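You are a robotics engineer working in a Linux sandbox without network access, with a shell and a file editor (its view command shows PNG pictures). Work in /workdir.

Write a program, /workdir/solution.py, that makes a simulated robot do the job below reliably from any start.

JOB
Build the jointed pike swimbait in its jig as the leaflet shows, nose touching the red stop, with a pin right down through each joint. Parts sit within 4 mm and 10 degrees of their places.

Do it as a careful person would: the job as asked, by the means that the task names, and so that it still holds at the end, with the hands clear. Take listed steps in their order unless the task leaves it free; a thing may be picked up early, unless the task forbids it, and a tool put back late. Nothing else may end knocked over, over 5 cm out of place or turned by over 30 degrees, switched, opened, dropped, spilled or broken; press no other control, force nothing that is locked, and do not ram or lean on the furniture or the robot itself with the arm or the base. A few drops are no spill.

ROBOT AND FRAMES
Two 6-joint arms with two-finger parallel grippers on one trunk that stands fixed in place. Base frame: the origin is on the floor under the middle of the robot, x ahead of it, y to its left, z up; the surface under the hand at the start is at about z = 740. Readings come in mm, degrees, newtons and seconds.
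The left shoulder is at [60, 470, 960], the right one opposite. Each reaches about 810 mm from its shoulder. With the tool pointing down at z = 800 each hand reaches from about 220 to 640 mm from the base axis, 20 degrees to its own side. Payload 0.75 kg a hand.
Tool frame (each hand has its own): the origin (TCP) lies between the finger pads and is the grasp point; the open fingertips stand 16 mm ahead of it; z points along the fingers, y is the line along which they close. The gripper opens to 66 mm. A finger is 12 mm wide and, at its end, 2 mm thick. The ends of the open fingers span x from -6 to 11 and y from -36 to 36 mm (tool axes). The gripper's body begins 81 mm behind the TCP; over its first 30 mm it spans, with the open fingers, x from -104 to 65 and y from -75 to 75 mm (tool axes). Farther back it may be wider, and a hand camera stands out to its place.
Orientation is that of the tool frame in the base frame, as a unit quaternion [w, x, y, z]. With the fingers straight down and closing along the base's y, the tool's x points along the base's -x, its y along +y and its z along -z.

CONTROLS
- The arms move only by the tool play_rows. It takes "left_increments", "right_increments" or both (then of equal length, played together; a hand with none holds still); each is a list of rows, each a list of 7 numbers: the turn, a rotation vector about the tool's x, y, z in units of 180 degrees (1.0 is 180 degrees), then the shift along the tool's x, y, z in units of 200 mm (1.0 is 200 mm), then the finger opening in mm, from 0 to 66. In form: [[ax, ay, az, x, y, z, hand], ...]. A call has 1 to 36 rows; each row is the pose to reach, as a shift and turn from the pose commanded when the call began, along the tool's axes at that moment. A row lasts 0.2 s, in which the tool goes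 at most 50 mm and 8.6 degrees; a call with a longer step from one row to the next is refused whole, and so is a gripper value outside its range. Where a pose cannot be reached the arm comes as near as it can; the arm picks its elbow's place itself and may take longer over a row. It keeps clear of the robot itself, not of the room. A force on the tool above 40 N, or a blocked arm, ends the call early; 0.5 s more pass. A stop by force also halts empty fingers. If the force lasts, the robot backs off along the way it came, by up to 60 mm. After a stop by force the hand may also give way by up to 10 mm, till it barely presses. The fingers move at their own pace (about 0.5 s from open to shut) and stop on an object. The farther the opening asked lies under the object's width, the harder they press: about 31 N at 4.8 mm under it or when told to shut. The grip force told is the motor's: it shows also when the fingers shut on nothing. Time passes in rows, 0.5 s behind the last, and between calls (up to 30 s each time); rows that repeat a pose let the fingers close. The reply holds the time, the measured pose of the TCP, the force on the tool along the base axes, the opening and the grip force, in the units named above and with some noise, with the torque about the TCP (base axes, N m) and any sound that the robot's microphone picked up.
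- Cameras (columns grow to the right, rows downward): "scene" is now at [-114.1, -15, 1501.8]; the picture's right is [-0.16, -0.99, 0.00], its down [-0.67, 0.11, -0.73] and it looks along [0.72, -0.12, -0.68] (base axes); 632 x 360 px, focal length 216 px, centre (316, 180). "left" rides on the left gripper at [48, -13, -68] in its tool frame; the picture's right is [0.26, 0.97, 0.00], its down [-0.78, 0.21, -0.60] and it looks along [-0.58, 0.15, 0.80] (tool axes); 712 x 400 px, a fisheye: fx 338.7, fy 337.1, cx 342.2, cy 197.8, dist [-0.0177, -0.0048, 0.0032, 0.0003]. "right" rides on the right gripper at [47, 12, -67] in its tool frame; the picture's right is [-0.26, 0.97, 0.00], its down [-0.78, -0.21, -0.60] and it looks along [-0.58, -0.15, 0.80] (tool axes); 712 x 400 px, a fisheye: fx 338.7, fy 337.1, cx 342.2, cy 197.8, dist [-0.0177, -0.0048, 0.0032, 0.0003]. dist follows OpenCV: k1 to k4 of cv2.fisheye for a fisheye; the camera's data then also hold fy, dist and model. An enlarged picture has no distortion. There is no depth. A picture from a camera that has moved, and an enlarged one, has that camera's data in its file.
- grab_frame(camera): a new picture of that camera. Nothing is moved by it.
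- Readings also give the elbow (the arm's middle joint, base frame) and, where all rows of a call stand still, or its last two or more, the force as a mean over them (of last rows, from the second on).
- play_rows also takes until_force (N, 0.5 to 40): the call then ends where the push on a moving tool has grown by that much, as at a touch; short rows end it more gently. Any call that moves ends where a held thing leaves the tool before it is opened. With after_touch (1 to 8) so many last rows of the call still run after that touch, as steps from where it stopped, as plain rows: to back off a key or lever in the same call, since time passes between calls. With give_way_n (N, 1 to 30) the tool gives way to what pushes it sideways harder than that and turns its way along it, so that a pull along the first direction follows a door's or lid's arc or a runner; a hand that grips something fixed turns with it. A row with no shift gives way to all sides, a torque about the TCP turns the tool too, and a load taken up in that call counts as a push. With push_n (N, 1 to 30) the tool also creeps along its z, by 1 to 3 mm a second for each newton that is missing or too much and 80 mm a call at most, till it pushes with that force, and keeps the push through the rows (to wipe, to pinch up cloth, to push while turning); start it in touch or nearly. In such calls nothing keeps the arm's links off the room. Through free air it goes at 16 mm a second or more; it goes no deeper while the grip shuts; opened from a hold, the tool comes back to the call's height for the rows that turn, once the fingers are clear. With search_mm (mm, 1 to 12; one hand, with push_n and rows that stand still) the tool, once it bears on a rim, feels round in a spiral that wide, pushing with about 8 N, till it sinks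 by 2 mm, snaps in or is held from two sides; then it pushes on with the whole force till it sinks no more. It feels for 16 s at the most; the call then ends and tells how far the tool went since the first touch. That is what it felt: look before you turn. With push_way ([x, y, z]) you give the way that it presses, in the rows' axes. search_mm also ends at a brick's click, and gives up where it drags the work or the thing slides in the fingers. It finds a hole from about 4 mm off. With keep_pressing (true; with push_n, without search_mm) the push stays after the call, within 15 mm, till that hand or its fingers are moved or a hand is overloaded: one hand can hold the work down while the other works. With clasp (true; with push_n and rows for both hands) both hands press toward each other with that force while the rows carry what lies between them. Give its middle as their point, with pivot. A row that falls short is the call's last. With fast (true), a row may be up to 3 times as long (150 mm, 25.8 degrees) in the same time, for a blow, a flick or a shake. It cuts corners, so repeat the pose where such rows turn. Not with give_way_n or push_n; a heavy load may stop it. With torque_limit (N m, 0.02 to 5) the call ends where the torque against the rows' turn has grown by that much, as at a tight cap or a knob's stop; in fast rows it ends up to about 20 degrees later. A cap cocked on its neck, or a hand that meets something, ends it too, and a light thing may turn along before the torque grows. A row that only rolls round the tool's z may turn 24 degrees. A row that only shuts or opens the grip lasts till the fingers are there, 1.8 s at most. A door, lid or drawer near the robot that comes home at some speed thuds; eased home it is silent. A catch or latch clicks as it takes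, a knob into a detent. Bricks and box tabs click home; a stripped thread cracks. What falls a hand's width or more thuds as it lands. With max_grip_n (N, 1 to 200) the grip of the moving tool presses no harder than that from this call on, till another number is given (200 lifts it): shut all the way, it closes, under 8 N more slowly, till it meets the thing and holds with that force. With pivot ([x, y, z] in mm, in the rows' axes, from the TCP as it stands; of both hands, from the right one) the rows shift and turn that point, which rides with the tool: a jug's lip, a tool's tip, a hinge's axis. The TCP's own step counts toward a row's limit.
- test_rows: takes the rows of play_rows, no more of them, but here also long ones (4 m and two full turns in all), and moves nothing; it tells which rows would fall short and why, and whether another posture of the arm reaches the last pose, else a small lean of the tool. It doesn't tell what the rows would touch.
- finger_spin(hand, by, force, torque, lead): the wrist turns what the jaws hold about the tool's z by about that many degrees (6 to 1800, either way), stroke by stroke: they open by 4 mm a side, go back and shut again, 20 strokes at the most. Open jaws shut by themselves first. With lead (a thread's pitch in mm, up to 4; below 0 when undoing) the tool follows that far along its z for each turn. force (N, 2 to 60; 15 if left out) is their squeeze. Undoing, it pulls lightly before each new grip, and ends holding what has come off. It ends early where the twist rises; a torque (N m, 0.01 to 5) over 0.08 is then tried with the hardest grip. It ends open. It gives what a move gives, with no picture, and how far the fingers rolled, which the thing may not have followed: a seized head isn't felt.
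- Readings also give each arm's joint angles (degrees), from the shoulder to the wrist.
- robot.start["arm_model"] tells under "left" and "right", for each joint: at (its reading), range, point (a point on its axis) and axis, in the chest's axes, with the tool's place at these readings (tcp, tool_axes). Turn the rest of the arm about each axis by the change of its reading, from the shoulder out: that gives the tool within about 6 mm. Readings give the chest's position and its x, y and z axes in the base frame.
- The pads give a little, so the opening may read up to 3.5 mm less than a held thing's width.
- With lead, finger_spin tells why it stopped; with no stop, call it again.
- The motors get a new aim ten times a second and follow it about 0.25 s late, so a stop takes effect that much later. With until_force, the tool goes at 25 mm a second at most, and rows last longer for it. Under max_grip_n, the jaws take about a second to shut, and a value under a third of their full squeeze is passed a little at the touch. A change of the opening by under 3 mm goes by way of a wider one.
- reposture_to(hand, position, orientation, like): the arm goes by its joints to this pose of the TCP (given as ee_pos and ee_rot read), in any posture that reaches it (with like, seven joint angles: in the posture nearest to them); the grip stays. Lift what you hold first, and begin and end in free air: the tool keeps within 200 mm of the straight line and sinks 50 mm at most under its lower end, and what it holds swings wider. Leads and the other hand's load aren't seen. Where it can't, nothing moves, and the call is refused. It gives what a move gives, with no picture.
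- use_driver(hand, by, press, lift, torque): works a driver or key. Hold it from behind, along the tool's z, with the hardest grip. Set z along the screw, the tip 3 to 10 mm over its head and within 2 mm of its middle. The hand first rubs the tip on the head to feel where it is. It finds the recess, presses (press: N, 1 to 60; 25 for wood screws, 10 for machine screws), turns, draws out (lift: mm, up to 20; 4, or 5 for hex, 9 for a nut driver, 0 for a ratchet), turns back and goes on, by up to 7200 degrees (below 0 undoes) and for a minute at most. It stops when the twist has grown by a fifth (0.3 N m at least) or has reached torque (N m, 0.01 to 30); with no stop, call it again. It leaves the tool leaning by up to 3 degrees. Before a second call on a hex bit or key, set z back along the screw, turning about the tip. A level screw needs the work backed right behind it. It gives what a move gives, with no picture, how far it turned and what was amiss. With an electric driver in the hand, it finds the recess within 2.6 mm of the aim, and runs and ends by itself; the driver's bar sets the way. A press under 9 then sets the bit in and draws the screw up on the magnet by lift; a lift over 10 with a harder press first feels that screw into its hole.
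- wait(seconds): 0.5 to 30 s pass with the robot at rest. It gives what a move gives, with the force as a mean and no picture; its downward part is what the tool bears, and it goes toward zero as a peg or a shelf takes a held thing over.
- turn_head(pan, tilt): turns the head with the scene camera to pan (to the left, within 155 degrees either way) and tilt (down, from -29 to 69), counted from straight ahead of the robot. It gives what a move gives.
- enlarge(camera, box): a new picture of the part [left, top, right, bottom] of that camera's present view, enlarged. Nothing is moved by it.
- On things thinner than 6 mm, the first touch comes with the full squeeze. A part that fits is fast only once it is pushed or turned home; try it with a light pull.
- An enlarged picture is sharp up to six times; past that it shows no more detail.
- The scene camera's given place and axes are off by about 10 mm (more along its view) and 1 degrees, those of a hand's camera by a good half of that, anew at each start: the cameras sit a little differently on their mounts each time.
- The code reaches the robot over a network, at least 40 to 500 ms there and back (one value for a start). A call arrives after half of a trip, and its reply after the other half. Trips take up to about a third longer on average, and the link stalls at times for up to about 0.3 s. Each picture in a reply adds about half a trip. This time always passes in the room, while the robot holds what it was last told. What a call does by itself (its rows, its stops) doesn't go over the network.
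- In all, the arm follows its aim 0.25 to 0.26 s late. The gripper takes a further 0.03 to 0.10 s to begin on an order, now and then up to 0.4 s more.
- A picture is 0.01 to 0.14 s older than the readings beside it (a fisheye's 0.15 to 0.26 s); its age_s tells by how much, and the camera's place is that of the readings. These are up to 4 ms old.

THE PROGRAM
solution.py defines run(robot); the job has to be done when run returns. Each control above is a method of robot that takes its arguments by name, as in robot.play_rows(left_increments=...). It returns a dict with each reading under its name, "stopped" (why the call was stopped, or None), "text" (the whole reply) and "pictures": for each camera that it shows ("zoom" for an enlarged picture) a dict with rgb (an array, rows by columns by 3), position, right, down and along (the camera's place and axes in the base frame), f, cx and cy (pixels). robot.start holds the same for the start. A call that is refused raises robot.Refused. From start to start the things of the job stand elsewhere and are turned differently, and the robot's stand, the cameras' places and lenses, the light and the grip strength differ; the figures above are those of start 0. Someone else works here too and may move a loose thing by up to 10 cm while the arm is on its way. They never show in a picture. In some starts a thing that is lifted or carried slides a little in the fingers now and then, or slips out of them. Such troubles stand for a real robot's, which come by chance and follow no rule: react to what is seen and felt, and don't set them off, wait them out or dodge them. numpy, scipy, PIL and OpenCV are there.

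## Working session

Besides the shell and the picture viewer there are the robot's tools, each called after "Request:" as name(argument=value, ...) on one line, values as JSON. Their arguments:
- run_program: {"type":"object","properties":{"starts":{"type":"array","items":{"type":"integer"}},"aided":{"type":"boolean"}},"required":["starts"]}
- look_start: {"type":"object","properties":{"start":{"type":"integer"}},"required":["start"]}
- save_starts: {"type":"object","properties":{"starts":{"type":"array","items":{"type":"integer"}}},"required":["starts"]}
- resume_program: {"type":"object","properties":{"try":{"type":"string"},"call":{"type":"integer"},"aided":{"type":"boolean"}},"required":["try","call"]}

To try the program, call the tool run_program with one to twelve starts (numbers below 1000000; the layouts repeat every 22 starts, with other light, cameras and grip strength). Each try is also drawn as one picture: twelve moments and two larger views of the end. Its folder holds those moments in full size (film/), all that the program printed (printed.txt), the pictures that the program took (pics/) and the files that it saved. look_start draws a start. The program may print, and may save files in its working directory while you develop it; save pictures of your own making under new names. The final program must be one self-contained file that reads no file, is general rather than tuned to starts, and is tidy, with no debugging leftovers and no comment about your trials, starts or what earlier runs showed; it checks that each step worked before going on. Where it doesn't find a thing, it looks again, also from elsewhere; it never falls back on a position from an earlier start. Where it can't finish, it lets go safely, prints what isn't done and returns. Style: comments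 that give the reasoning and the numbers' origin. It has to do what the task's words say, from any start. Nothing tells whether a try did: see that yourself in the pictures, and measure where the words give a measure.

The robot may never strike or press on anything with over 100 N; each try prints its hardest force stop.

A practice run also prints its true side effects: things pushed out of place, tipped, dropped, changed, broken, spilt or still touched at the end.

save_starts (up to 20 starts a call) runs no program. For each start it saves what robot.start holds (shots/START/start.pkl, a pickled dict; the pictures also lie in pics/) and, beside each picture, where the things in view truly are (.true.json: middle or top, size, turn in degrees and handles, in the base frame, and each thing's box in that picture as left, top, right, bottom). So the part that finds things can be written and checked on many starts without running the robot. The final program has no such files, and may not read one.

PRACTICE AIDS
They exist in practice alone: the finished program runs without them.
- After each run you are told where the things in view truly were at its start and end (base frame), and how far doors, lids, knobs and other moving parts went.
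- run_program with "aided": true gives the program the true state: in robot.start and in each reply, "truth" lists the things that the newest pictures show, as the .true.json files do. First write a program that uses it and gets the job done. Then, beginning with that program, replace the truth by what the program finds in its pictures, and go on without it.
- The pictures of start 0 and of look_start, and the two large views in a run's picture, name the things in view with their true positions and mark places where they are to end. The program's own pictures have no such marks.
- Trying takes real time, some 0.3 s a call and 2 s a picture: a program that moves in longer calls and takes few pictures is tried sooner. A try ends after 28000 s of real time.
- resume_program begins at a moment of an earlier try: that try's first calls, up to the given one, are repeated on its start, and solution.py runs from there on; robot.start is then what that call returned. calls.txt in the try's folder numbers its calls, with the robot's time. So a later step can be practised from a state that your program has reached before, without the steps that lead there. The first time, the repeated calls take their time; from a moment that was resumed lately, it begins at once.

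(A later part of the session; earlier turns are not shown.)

```bash
cd /workdir && cat dev/dbg.py && cat dev/build.py && wc -l src/*.py
```

```text
# ===== development trailer =====
import pickle, traceback, base64, zlib, os, time as _time, io as _io
np.set_printoptions(precision=1, suppress=True, linewidth=200)
class DBG: calls=0; job=None; n=0; pics=[]; out=None; resume=None; stop=None; verbose=False; truth={}
def note(*a):
    print('%4d %6.1f'%(DBG.calls,DBG.job.link.readings['time']),*a,file=DBG.out,flush=True)
def _b(P):
    if DBG.job.room is None: return place_of(P)
    P=inverse(DBG.job.room.bench.pose)@P; return '%s r%s'%(place_of(P),np.degrees(rotation_vector(P)))
def _name(t):
    return next((k for k,v in DBG.job.room.parts.items() if v is t),'?')
_call=Link.call
def call(self,control,**k):
    r=_call(self,control,**k); DBG.calls+=1
    for t in r.get('truth') or []:
        if 'yaw' in t: DBG.truth[t['name']+(str(int((t['centre'][1]+2000)//22)) if 'pin' in t['name'] else '')]=t
    if r.get('stopped') or 'sound' in r.get('text','') or 'heard' in r.get('text',''): note('REPLY',control,r.get('stopped'),[l for l in r['text'].splitlines() if not l.startswith(('left_','right_','chest','head','time'))])
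    return r
Link.call=call
_picture=Link.picture
def picture(self,camera,box=None):
    p=_picture(self,camera,box); DBG.pics.append(dict(p,rgb=cv2.imencode('.png',np.asarray(p['rgb'],np.uint8))[1],cam=camera,call=DBG.calls,truth=self.readings.get('truth'))); return p
Link.picture=picture
_vinit=View.__init__
def vinit(self,p): _vinit(self,p); self.index=len(DBG.pics)-1
View.__init__=vinit
def keep(view,tag):
    room=DBG.job.room
    if view.index>=0: DBG.pics[view.index].update(pose=view.pose,tag=tag,bench=room.bench.pose,parts={k:t.pose for k,t in room.parts.items()},riders=[at for _,at in view.riders],doubt=view.doubt)
def wrap(cls,name,before=None,after=None):
    f=getattr(cls,name)
    def g(self,*a,**k):
        m=before(self,*a,**k) if before else None
        r=f(self,*a,**k)
        if after: after(self,r,m,*a,**k)
        return r
    setattr(cls,name,g)
def _F(a): return 'F%s w%.1f g%.0f'%(np.array(a.link.readings[a.side+'_wrist_force']),a.width,a.link.readings[a.side+'_grasp_force'])
def _held(a): return (' held '+_b(a.held.pose)) if a.held else ''
def _miss(a,goal,point=(2.5,0,11)): return (carry(a.tool,point)-carry(goal,point))@axes_of(DBG.job.room.bench.pose)
wrap(Arm,'settle',lambda s,*a,**k:DBG.calls,lambda s,r,m,goal,point=(2.5,0,11),*a,**k:note('settle',s.side[0],r,DBG.calls-m,'miss',_miss(s,goal,point),_F(s)))
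wrap(Arm,'land',lambda s,*a,**k:DBG.calls,lambda s,r,m,goal,point,*a,**k:note('land',s.side[0],r,DBG.calls-m,'miss',_miss(s,goal,point),_F(s)))
wrap(Arm,'glide',None,lambda s,r,m,goal,*a,**k:note('   glide',s.side[0],'miss',_miss(s,goal),_F(s),_held(s)))
wrap(Arm,'sink',lambda s,*a,**k:DBG.calls,lambda s,r,m,goal,point=PADS,*a,**k:note('sink',s.side[0],r,DBG.calls-m,'miss',_miss(s,goal,point),_F(s)))
wrap(Arm,'set_fingers',None,lambda s,r,m,*a,**k:note('fingers',s.side[0],_F(s)))
wrap(Arm,'find_mount',None,lambda s,r,m,*a,**k:note('mount',s.side[0],r,place_of(s.mount)))
wrap(Hands,'travel',None,lambda s,r,m,a,goal:note('travel',a.side[0],_b(goal),'miss',_miss(a,goal),'q',a.joints(a.reading).round(),_F(a)))
wrap(Hands,'align',lambda s,v,*a,**k:v.pose,lambda s,r,m,v,reach,*a,**k:(note('   align pic',v.index,'reach %.0f score %.2f'%(reach,r),'moved',twist_between(m,v.pose,[0,0,120])*[1,1,1,57,57,57]),keep(v,'align')))
wrap(Hands,'track',lambda s,v,p,*a,**k:p.pose,lambda s,r,m,vs,p,*a,**k:(note('track',_name(p),'pics',[v.index for v in vs],'%.2f'%r,_b(p.pose),'moved',twist_between(m,p.pose,p.pivot)*[1,1,1,57,57,57]),[keep(v,'track') for v in vs]))
wrap(Hands,'survey',None,lambda s,r,m,*a,**k:note('survey',*['%s %s;'%(n,_b(s.room.parts[n].pose)) for n in SEGMENTS if n in s.room.parts]))
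wrap(Hands,'take',lambda s,n,arm,g,tool,*a,**k:note('take',n,arm.side,'at',g.point,'tilt %.0f'%angle_of(tool[:3,2],-Z),'camera','up' if tool[2,0]>0 else 'down'),lambda s,r,m,*a,**k:r or note('NOT TAKEN'))
wrap(Hands,'measure_grip',lambda s,a,vs:a.held.pose,lambda s,r,m,a,vs:(note('grip',_name(a.held),'pics',[v.index for v in vs],'%.2f'%r,'moved (tool axes)',(twist_between(m,a.held.pose,a.grasp.point).reshape(2,3)@axes_of(a.tool)).ravel()*[1,1,1,57,57,57]),[keep(v,'grip') for v in vs]))
wrap(Job,'slide',None,lambda s,r,m,n,a,p:note('HOME',n,'misfit %.1f'%(s.misfit(n) if n in SEGMENTS[1:] else 0),*[_b(s.room.parts[k].pose) for k in s.built if k in SEGMENTS]))
_review=Job.review
def review(s,vs,*o):
    _review(s,vs,*o); DBG.views=vs; [keep(v,'review') for v in vs]; S=[s.room.parts[k] for k in s.built if k in SEGMENTS]
    if S and not o: note('review',[v.index for v in vs],'%.2f'%match(vs,S,s.room.things),*['%s'%s.on_bench(k,SHAPES[k].centre) for k in s.built if k in SEGMENTS],'nose %.1f'%s.nose_gap())
Job.review=review
def _sighted(s,r,m,name,arm,*a,**k):
    vs=DBG.views; B=axes_of(s.room.bench.pose)
    note('SIGHT',name,r,[v.index for v in vs],'tip',s.tip_of(name)@B,'axis',np.degrees(arm.held.pose[:3,2]@B)[:2],'host',_b(s.room.parts[s.host_of(name)].pose),['%.2f'%v.match(t,s.room.things)[0] for t in (arm.held,s.room.parts[s.host_of(name)]) for v in vs]); [keep(v,'sight') for v in vs]
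wrap(Job,'proud',None,lambda s,r,m,n,vs:(note('PROUD',n,r if r is None else round(r,1),[v.index for v in vs],'%.2f'%match(vs,[s.room.parts[n]],s.room.things),_b(s.room.parts[n].pose)),[keep(v,'proud') for v in vs]))
wrap(Job,'press',lambda s,n:note('PRESS',n))
wrap(Job,'true_up',lambda s,n,**k:note('TRUE_UP',n,k))
wrap(Job,'inspect',None,lambda s,r,m:_truth())
wrap(Job,'finish',lambda s:checkpoint(s,'finish'))
wrap(Arm,'draw_out',lambda s,*a,**k:DBG.calls,lambda s,r,m,*a,**k:note('draw_out',r,DBG.calls-m,_F(s)))
wrap(Job,'sight',None,_sighted)
wrap(Arm,'play',None,lambda s,r,m,*a,**k:DBG.verbose and note('        play',s.side[0],_F(s)))
DBG.moves=[]
def _played(s,r,m,*a,**k):
    R=s.link.readings; DBG.moves.append(dict(call=DBG.calls,side=s.side,c0=m[0],r0=m[1],c=s.joints(s.command),r=s.joints(s.reading),taken=s.taken,bias=s.bias,tool=s.tool,F=R[s.side+'_wrist_force'],M=R[s.side+'_torque']))
wrap(Arm,'play',lambda s,*a,**k:(s.joints(s.command),s.joints(s.reading)),_played)
wrap(Arm,'nudge',lambda s,sh,p,*a,**k:carry(s.tool,p),lambda s,r,m,sh,p,*a,**k:DBG.verbose and note('      nudge',sh,'got',carry(s.tool,p)-m,_F(s)))
class _P(pickle.Pickler):
    def persistent_id(self,o):
        if isinstance(o,Link): return 'link'
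        if o is BENCH: return 'bench'
        if isinstance(o,Shape): return next(('shape '+k for k,v in SHAPES.items() if v is o),None)
        if isinstance(o,type) and o.__name__ in('Job','Arm','Room','Thing','View','Shape','Grasp'): return 'class '+o.__name__
    def reducer_override(self,o):
        if isinstance(o,(Job,Arm,Room,Thing,View,Shape)):
            d=dict(o.__dict__)
            if isinstance(o,View): d.update(rgb=None,pyramid=None,fields={})
            return (object.__new__,(type(o),),d)
        return NotImplemented
def checkpoint(job,tag):
    f=_io.BytesIO(); _P(f).dump(job); open('state_%d.pkl'%DBG.calls,'wb').write(f.getvalue()); note('=== CHECKPOINT',tag)
def _truth():
    T=DBG.truth; j=T.get('swimbait jig')
    if j: note('TRUTH',*['%s %s y%.0f t%.0f;'%(k.replace('pike ','')[:9],np.array([j['centre'][1]+129-t['centre'][1],t['centre'][0]-j['centre'][0],t['centre'][2]-769]).round(1),(t['yaw']-j['yaw']+180)%360-180,t['tilt']) for k,t in T.items() if k.startswith(('pike','hinge','tail','dorsal')) and abs(t['centre'][0]-j['centre'][0])<30])
def _step(s,name):
    checkpoint(s,name+' real %.0f cpu %.0f'%(_time.time()-DBG.t0,_time.process_time())); _truth()
    if DBG.stop==name: raise SystemError('stop')
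wrap(Job,'step',_step,None)
_tinit=Trouble.__init__
def tinit(self,*a): _tinit(self,*a); note('TROUBLE',*a)
Trouble.__init__=tinit
def run(robot):
    DBG.out=open('log.txt','w')
    if DBG.resume:
        link=Link(robot)
        class U(pickle.Unpickler):
            def persistent_load(self,k): return link if k=='link' else BENCH if k=='bench' else SHAPES[k[6:]] if k.startswith('shape') else globals()[k[6:]]
        DBG.calls,blob=DBG.resume; DBG.job=U(_io.BytesIO(zlib.decompress(base64.b64decode(blob)))).load()
    else: DBG.job=Job(robot)
    for a in DBG.job.arms: a.__dict__.setdefault('landings',0); a.__dict__.setdefault('grasp',None)
    t0=DBG.t0=_time.time()
    try: DBG.job.work()
    except SystemError as e: note('STOP',e); print('STOP',e)
    except Exception: note(traceback.format_exc()); print(traceback.format_exc()[-300:])
    finally:
        checkpoint(DBG.job,'end'); _truth(); note('real %.0f s, %d pictures'%(_time.time()-t0,len(DBG.pics))); pickle.dump(DBG.pics,open('pics.pkl','wb')); pickle.dump(DBG.moves,open('moves.pkl','wb'))
import glob,sys
s=''.join(open(f).read() for f in sorted(glob.glob('/workdir/src/[a-z]_*.py')))
for extra in sys.argv[1:]:
    s+='\n\n'+(open('/workdir/dev/'+extra).read() if extra.endswith('.py') else extra+'\n')
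open('/workdir/solution.py','w').write(s)
compile(s,'solution.py','exec')
print(len(s.splitlines()),'lines')
   104 src/a_geometry.py
   179 src/b_shape.py
   131 src/c_parts.py
   256 src/d_vision.py
   371 src/e_arm.py
    95 src/f_find.py
   241 src/g_plan.py
   409 src/h_hands.py
   368 src/i_job.py
  2154 total
```

```bash
cd /workdir && cat src/i_job.py
```

```text
# ---------------------------------------------------------------------------------------------
# The job, in the leaflet's order.
# ---------------------------------------------------------------------------------------------

STEPS = ('head', 'chest', 'pin 1', 'belly', 'pin 2', 'tail', 'pin 3', 'tail fin', 'dorsal fin')

# For each part that goes into a hole: its leading point, how far that goes down from the mouth, the
# height over the mouth at which it clears the segment's back, and the height over its seat at which it
# is let go. Pins and the dorsal fin drop the rest of the way; the tail fin hangs out and has to be pushed.
Entry = collections.namedtuple('Entry', 'tip depth hover last')
ENTRIES = {'pin': Entry([0, 0, -PIN_LENGTH], PIN_LENGTH - PIN_HEAD, 8, 13),
           'tail fin': Entry([0, 0, -10.3], 23.3, 5, -2),
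           'dorsal fin': Entry([0, 0, -15], 13.5, 5.5, 1.5)}
# Where the parts lie along the channel when the joints' play of up to 3 mm is pushed shut.
CLOSED_UP = {'head': 0.0, 'chest': 61.9, 'belly': 112.3, 'tail': 157.8, 'tail fin': 157.8 + BEAD_SLOT_X}


class Job(Hands):
    def __init__(self, robot):
        super().__init__(robot)
        self.troubles = (Trouble, robot.Refused)
        self.is_ready = self.is_over = False
        self.faults, self.corrections = ['the fish has not been inspected'], 0

    def host_of(self, name):
        """The segment that a pin or fin goes into."""
        return SEGMENTS[int(name[-1]) - 1] if kind_of(name) == 'pin' else 'tail'

    def place_for(self, name):
        """Where a part belongs, going by where the parts before it have come to lie."""
        bench, parts = self.room.bench.pose, self.room.parts
        if name == 'head':
            return bench
        if name in SEGMENTS:
            ahead = SEGMENTS[SEGMENTS.index(name) - 1]
            x, y, _ = carry(inverse(bench) @ parts[ahead].pose, [HOLE_X[ahead], 0, 20])
            # The eye's play lets each joint come a little back toward the channel's middle.
            return bench @ pose([x - EYE_X, y - np.clip(y, -0.5, 0.5), 0])
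        host = self.host_of(name)
        spot = {'pin': [HOLE_X.get(host), 0, SEAT_Z + PIN_HEAD], 'tail fin': [BEAD_SLOT_X, 0, 22.3],
                'dorsal fin': [DORSAL_SLOT_X, 0, 41.5]}[kind_of(name)]
        return parts[host].pose @ pose(spot)

    # ----- measuring the fish

    def on_bench(self, name, point):
        return carry(inverse(self.room.bench.pose) @ self.room.parts[name].pose, point)

    def nose_gap(self):
        return self.on_bench('head', [0, 0, 13])[0]

    def misfit(self, name):
        """How many mm a segment's eye lies off the hole ahead of it."""
        ahead = SEGMENTS[SEGMENTS.index(name) - 1]
        return norm((self.on_bench(name, [EYE_X, 0, 20]) - self.on_bench(ahead, [HOLE_X[ahead], 0, 20]))[:2])

    def stray(self, name):
        """How many mm a part's middle lies off its place in the straight fish: along, and sideways."""
        centre = SHAPES[name].centre
        return (self.on_bench(name, centre) - centre)[:2] - [CLOSED_UP[name], 0]

    @contextlib.contextmanager
    def moving_segments(self):
        """While the segments' believed poses change, pins and fins go with them."""
        parts = self.room.parts
        seats = {name: inverse(parts[self.host_of(name)].pose) @ parts[name].pose
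                 for name in self.built if name not in SEGMENTS}
        yield [parts[name] for name in self.built if name in SEGMENTS]
        for name, seat in seats.items():
            parts[name].pose = parts[self.host_of(name)].pose @ seat

    def review(self, views, *others):
        """Fits the fish anew, since its loose segments get nudged."""
        if not self.built:
            return
        along, things, gap, fits = self.room.bench.pose[:3, 0], self.room.things, max(0, self.nose_gap()), []
        with self.moving_segments() as segments:
            for segment in segments:
                segment.doubt = slack([1.5, 1.5, 0.2], [1.5, 0.3, 1.5], axes_of(segment.pose))
            believed = beliefs(*others, *segments, *views)
            # The rails keep the fish within 3 mm sideways, but it slides along the channel as far as the stop.
            for shift in sorted(np.r_[0, np.arange(0, gap + 26, 4) - gap], key=abs):
                for item, (frame, doubt) in believed.items():
                    item.pose, item.doubt = shifted(frame, shift * along * (item in segments)), doubt
                fit(views, [*others, *segments, self.room.bench], beliefs(*believed), 2.5, things)
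                fits.append((match(views, segments, things) - 0.05 * bool(shift), beliefs(*believed)))
                if fits[-1][0] > 0.58:
                    break
            for item, (frame, doubt) in max(fits, key=lambda found: found[0])[1].items():
                item.pose, item.doubt = frame, doubt

    def proud(self, name, views):
        """How many mm a pin or fin stands above its seat; None if it isn't in its hole at all."""
        part, place, things, fits = self.room.parts[name], self.place_for(name), self.room.things, []
        for height in np.arange(0, ENTRIES[kind_of(name)].depth - 2, 2.5):
            part.pose, part.doubt = place @ pose(height * Z), slack([0.4, 0.4, 1.5], 3)
            fit(views, [part], beliefs(part), 2, things)
            fits.append((match(views, [part], things), part.pose))
        score, part.pose = max(fits, key=lambda found: found[0])
        return (place_of(part.pose) - place_of(place))[2] if score > 0.45 else None

    def inspect(self):
        """Pictures of the fish from two sides, to which its segments are fitted."""
        bench, views = self.room.bench.pose, []
        for arm, across in zip(self.arms, (bench[:3, 0], bench[:3, 1])):
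            self.go_see(arm, carry(bench, [[x, 0, 50] for x in (40, 120, 200)]), across)
            views += [self.look(arm, carry(bench, [x, 0, 28]), 150) for x in (55, 185)]
        self.review(views)
        return views

    # ----- the segments

    def add_segment(self, name):
        """Sets a segment down in the channel behind its place and slides it home."""
        # The tongue reaches 12 mm into the fork, and has to come down clear of it.
        run_up = pose([7 if name == 'head' else 20, 0, 0])
        arm = self.fetch(name, Station(self.place_for(name) @ run_up))
        arm.settle(shifted(self.place_for(name) @ run_up, 14 * Z) @ arm.grasp.pose, within=3, height=4)
        view = self.look(arm)
        if self.holds_as_planned(arm, [view]):
            self.review([view])
            self.lower(arm, self.place_for(name) @ run_up)
            self.built.append(name)
            self.slide_home(name, arm, self.place_for(name))

    def slide(self, name, arm, place):
        """Slides a lightly held part of the fish to a place, at the height that it has, and lets it go."""
        part, along = arm.held, place[:3, 0]
        goal, point = place @ arm.grasp.pose, carry(arm.grip, part.pivot)
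        goal = shifted(goal, (-arm.miss(goal, point)[2] - 0.5) * Z)
        for behind in np.arange(-arm.miss(goal, point) @ along - 6, 1, -6):
            arm.glide(shifted(goal, behind * along), step=2)
        for _ in range(4):
            short, aside, _ = arm.miss(goal, point) @ axes_of(place)
            if short > -1.2 and abs(aside) < 0.8:
                break
            arm.nudge(axes_of(place) @ [0.7 * min(short, 0), 0.7 * aside, 0], point)
        self.let_go(arm, arm.grasp.width)
        if name in SEGMENTS:
            part.pose, part.doubt = place, slack([3, 2, 0.3], [2, 0.5, 3], axes_of(place))
        else:
            part.pose, part = self.place_for(name), self.room.parts[self.host_of(name)]
            part.doubt = slack([1, 2, 0.3], [2, 0.5, 4], axes_of(place))
        view = self.look(arm)
        self.track([view], part, 10)
        self.review([view])

    def slide_home(self, name, arm, place):
        """Slides a segment along a line through its place, till the fish ahead of it is closed up to the stop."""
        bench = self.room.bench.pose
        with self.moving_segments() as segments:
            for ahead, segment in zip(SEGMENTS[:SEGMENTS.index(name)], segments):
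                segment.pose = shifted(segment.pose, -max(0, self.stray(ahead)[0]) * bench[:3, 0])
        # Pushed hard, a soft arm swerves; so it goes only just beyond the touch.
        self.slide(name, arm, shifted(place, (CLOSED_UP[name] - 0.7 - carry(inverse(bench), place_of(place))[0]) * bench[:3, 0]))

    def hand_at(self, name, grasps, station):
        """The hand that gets most easily at a part of the fish, its grasp and its tool's pose."""
        costs, tools = zip(*(station.rate(self.room, arm, self.room.parts[name], grasps) for arm in self.arms))
        hand, index = np.unravel_index(np.argmin(costs), np.shape(costs))
        if np.isinf(costs[hand][index]):
            raise Trouble(f'no hand can get at the {name} in the jig')
        self.make_room(self.arms[hand], [tools[hand][index], shifted(tools[hand][index], 60 * Z)])
        return self.arms[hand], grasps[index], tools[hand][index]

    def grab(self, name, force):
        """Takes a part of the fish where it lies. Gives the hand, or None if the part was not as believed."""
        station = Station(self.room.parts[name].pose, lever=np.inf if name in SEGMENTS else 15)
        arm, grasp, tool = self.hand_at(name, GRASPS[name], station)
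        return arm if self.take(name, arm, grasp, tool, force=force) else None

    def true_up(self, name, centred=False):
        """Takes a part lightly, and slides it to its place at the joint or in the channel's middle."""
        arm, bench = self.grab(name, LIGHT_GRIP), self.room.bench.pose
        if arm and name in SEGMENTS:
            self.slide_home(name, arm, bench if centred else self.place_for(name))
        elif arm:
            self.slide(name, arm, bench @ pose(self.on_bench(name, [0, 0, 0]) * [1, 0, 1]))

    # ----- the pins and fins

    def sight(self, name, arm, watcher):
        """Measures the held part against the segment that it goes into, with both hands' cameras.
        True if the watching hand shows both of them clearly."""
        part, (tip, depth, *_) = arm.held, ENTRIES[kind_of(name)]
        self.check_hold(arm)
        middle = (part.centre + carry(self.place_for(name), tip) + depth * Z) / 2
        views = [self.look(hand, middle, 100) for hand in (watcher, arm)]
        self.measure_grip(arm, views)
        part.doubt = slack(0.7, 3, lever=part.centre - carry(arm.tool, PADS))
        self.review(views, part)
        arm.regard(views[1].pose @ inverse(arm.mount))
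        arm.learn(views[1])
        host, things = self.room.parts[self.host_of(name)], self.room.things
        return match(views[:1], [part], things) > 0.45 and match(views[:1], [host], things) > 0.55

    def tool_for(self, name, arm, height):
        """The tool's pose that holds the part so many mm straight over its place."""
        place = self.place_for(name)
        if kind_of(name) == 'pin':
            swing = spin(np.cross(arm.held.pose[:3, 2], place[:3, 2]))
            place = pose(place_of(place), swing @ axes_of(arm.held.pose))
        return place @ pose(height * Z) @ arm.grasp.pose

    def tip_of(self, name):
        """Where the leading point of a pin or fin is, from the middle of its hole's mouth."""
        tip, depth, *_ = ENTRIES[kind_of(name)]
        return carry(self.room.parts[name].pose, tip) - carry(self.place_for(name) @ pose(depth * Z), tip)

    def add_insert(self, name):
        """Steers a pin or fin into its hole, while the other hand looks on along the closing axis."""
        kind = kind_of(name)
        tip, depth, hover, _ = ENTRIES[kind]
        place = shifted(self.place_for(name), (6 if kind == 'pin' else 2) * Z)
        goal = Station(place @ SPINS if kind == 'pin' else place, sights=tip - np.outer([1, 6, 12], Z), lever=15)
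        arm = self.fetch(name, goal)
        watcher, mouth, planned = self.room.other_than(arm), carry(self.place_for(name), tip) + depth * Z, arm.grip
        arm.land(self.tool_for(name, arm, depth + hover + 4), carry(arm.grip, tip), 0, tries=1)
        for skip in (0, 4, 15):
            self.go_see(watcher, mouth + np.outer([5, 25, 50], Z), np.cross(Z, arm.tool[:3, 1]), skip)
            if self.sight(name, arm, watcher):
                break
        else:
            raise Trouble(f"the {name} and its hole can't be made out")
        for _ in range(12):
            if angle_of(planned[:3, 2], arm.grip[:3, 2]) > 10:
                return arm.glide(shifted(arm.tool, 30 * Z))  # it has swung in the fingers: plan anew
            arm.land(self.tool_for(name, arm, depth + hover), carry(arm.grip, tip), 0.8)
            if self.sight(name, arm, watcher) and norm(self.tip_of(name)[:2]) < 1.0 and self.enter(name, arm, watcher):
                self.built.append(name)
                self.push_home(name, arm)
                return self.seat(name, watcher)
        raise Trouble(f"the {name} doesn't find its hole")

    def enter(self, name, arm, watcher):
        """Lets the part down into the mouth of its hole; True if it is in."""
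        tip, depth, *_ = ENTRIES[kind_of(name)]
        # Under load the hand gives way by up to 3 mm unread, so by the readings it takes more to be in.
        if arm.sink(self.tool_for(name, arm, depth - 7), carry(arm.grip, tip)):
            return True
        return self.sight(name, arm, watcher) and self.tip_of(name)[2] < -1.5 and norm(self.tip_of(name)[:2]) < 1.5

    def push_home(self, name, arm):
        arm.sink(self.tool_for(name, arm, ENTRIES[kind_of(name)].last), force=7, step=5)
        self.let_go(arm, arm.grasp.width)

    def seat(self, name, watcher):
        """Checks that a pin or fin is right down, and presses it home if it isn't."""
        for tries in range(4):
            if tries:
                self.go_see(watcher, place_of(self.place_for(name)) + np.outer([5, 25], Z), self.room.bench.pose[:3, 0])
            view = self.look(watcher, place_of(self.place_for(name)), 100)
            self.review([view])
            proud = self.proud(name, [view])
            if proud is None and tries:
                self.built.remove(name)
                del self.room.parts[name]
                raise Trouble(f'the {name} is not in its hole')
            if proud is None:
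                continue
            if proud < 2.5:
                return
            if kind_of(name) != 'pin':
                arm = self.grab(name, 200)
                if arm:
                    self.push_home(name, arm)
            elif proud > 17 or tries:  # a pin that stands this high rests on the tongue, beside the eye
                self.true_up(SEGMENTS[int(name[-1])])
            else:
                self.press(name)

    def press(self, name):
        """Presses a pin down with the tips of the shut fingers."""
        part = self.room.parts[name]
        arm, grasp, tool = self.hand_at(name, grasps_at([0, 0, 0], 18, Y, 0, range(-25, 30, 5)), Station(part.pose @ SPINS))
        arm.opening = 0
        self.travel(arm, shifted(tool, 45 * Z))
        self.look(arm)
        arm.land(shifted(tool, 3 * Z), PADS, 1.2)
        arm.sink(shifted(tool, place_of(self.place_for(name)) - place_of(part.pose) - 5 * Z), force=7, step=4)
        arm.glide(shifted(arm.tool, 55 * Z), step=12)

    # ----- the whole

    def begin(self):
        self.room = None
        for arm in self.arms:
            self.park(arm)
        self.survey(self.find_room())
        for arm in reversed(self.arms):
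            self.prepare(arm)
            if arm.side == 'right':
                self.park(arm)
        self.is_ready = True

    def step(self, name):
        if name in SEGMENTS:
            return self.add_segment(name)
        if kind_of(name) == 'pin' and not self.holder_of(name):
            # A pin's point finds the eye from 2.2 mm off.
            behind = SEGMENTS[int(name[-1])]
            for _ in range(3):
                if self.misfit(behind) > 1.7:
                    self.true_up(behind)
        self.add_insert(name)

    def finish(self):
        """Inspects the fish and sets one thing right; self.faults tells what the inspection showed."""
        views = self.inspect()
        heights = {name: self.proud(name, views) for name in STEPS if name not in SEGMENTS}
        standing = [name for name, height in heights.items() if height is None or height > 2.5]
        # The job allows 4 mm, and these measures are good to about 1 mm.
        astray = [name for name in CLOSED_UP if norm(self.stray(name)) > 2.6]
        self.faults = [f'the {name} is not right down' for name in standing]
        self.faults += [f'the {name} lies {norm(self.stray(name)):.0f} mm off its place' for name in astray]
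        self.faults += ['the nose is off the stop'] * int(self.nose_gap() > 0.8)
        self.corrections += 1
        if not self.faults or self.corrections > 8:
            self.is_over = True
        elif standing:
            self.seat(standing[0], self.arms[0])
        elif self.nose_gap() > 0.8 or self.stray('belly')[0] > 1.5:
            self.true_up('belly', centred=True)  # pushed from farther back, the tail swings out
        elif astray[0] in ('tail', 'tail fin'):
            # The tail is swung to the middle by its fin, where the hand's errors count least.
            sideways = abs(self.stray('tail fin')[1]) > max(1.5, self.stray('tail')[0])
            self.true_up('tail fin' if sideways else 'tail', centred=True)
        else:
            self.true_up(astray[0], centred=True)

    def recover(self):
        """After a trouble: notes what has slipped, lets go of the fish and draws both hands clear."""
        for arm in self.arms if self.room else ():
            with contextlib.suppress(*self.troubles):
                self.check_hold(arm)
            with contextlib.suppress(*self.troubles):
                if arm.held in (*self.anchors, self.room.other_than(arm).held) if arm.held else arm.width < 10:
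                    self.let_go(arm, arm.width)
                elif self.room.gaps(*arm.balls(arm.tool, arm.width), [arm.held]) < 25 or arm.held and arm.held.centre[2] < 880:
                    arm.glide(shifted(arm.tool, 50 * Z))

    def work(self):
        """Does the next thing that is to be done, till all is done or one thing has failed too often."""
        tries = collections.Counter()
        while not self.is_over:
            name = next((name for name in STEPS if name not in self.built), 'finish') if self.is_ready else 'begin'
            tries[name] += 1
            if tries[name] > (14 if name == 'finish' else 8):
                break
            try:
                self.begin() if name == 'begin' else self.finish() if name == 'finish' else self.step(name)
            except self.troubles as trouble:
                print(f'{name}: {trouble}')
                self.recover()
        for arm in self.arms:
            with contextlib.suppress(*self.troubles):
                if arm.held:
                    self.put_down(arm)
            with contextlib.suppress(*self.troubles):
                self.park(arm)
        faults = [f'the {name} is not in' for name in STEPS if name not in self.built] or self.faults
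        print('Not done: ' + '; '.join(faults) + '.' if faults else 'The swimbait is built.')


def run(robot):
    Job(robot).work()
```

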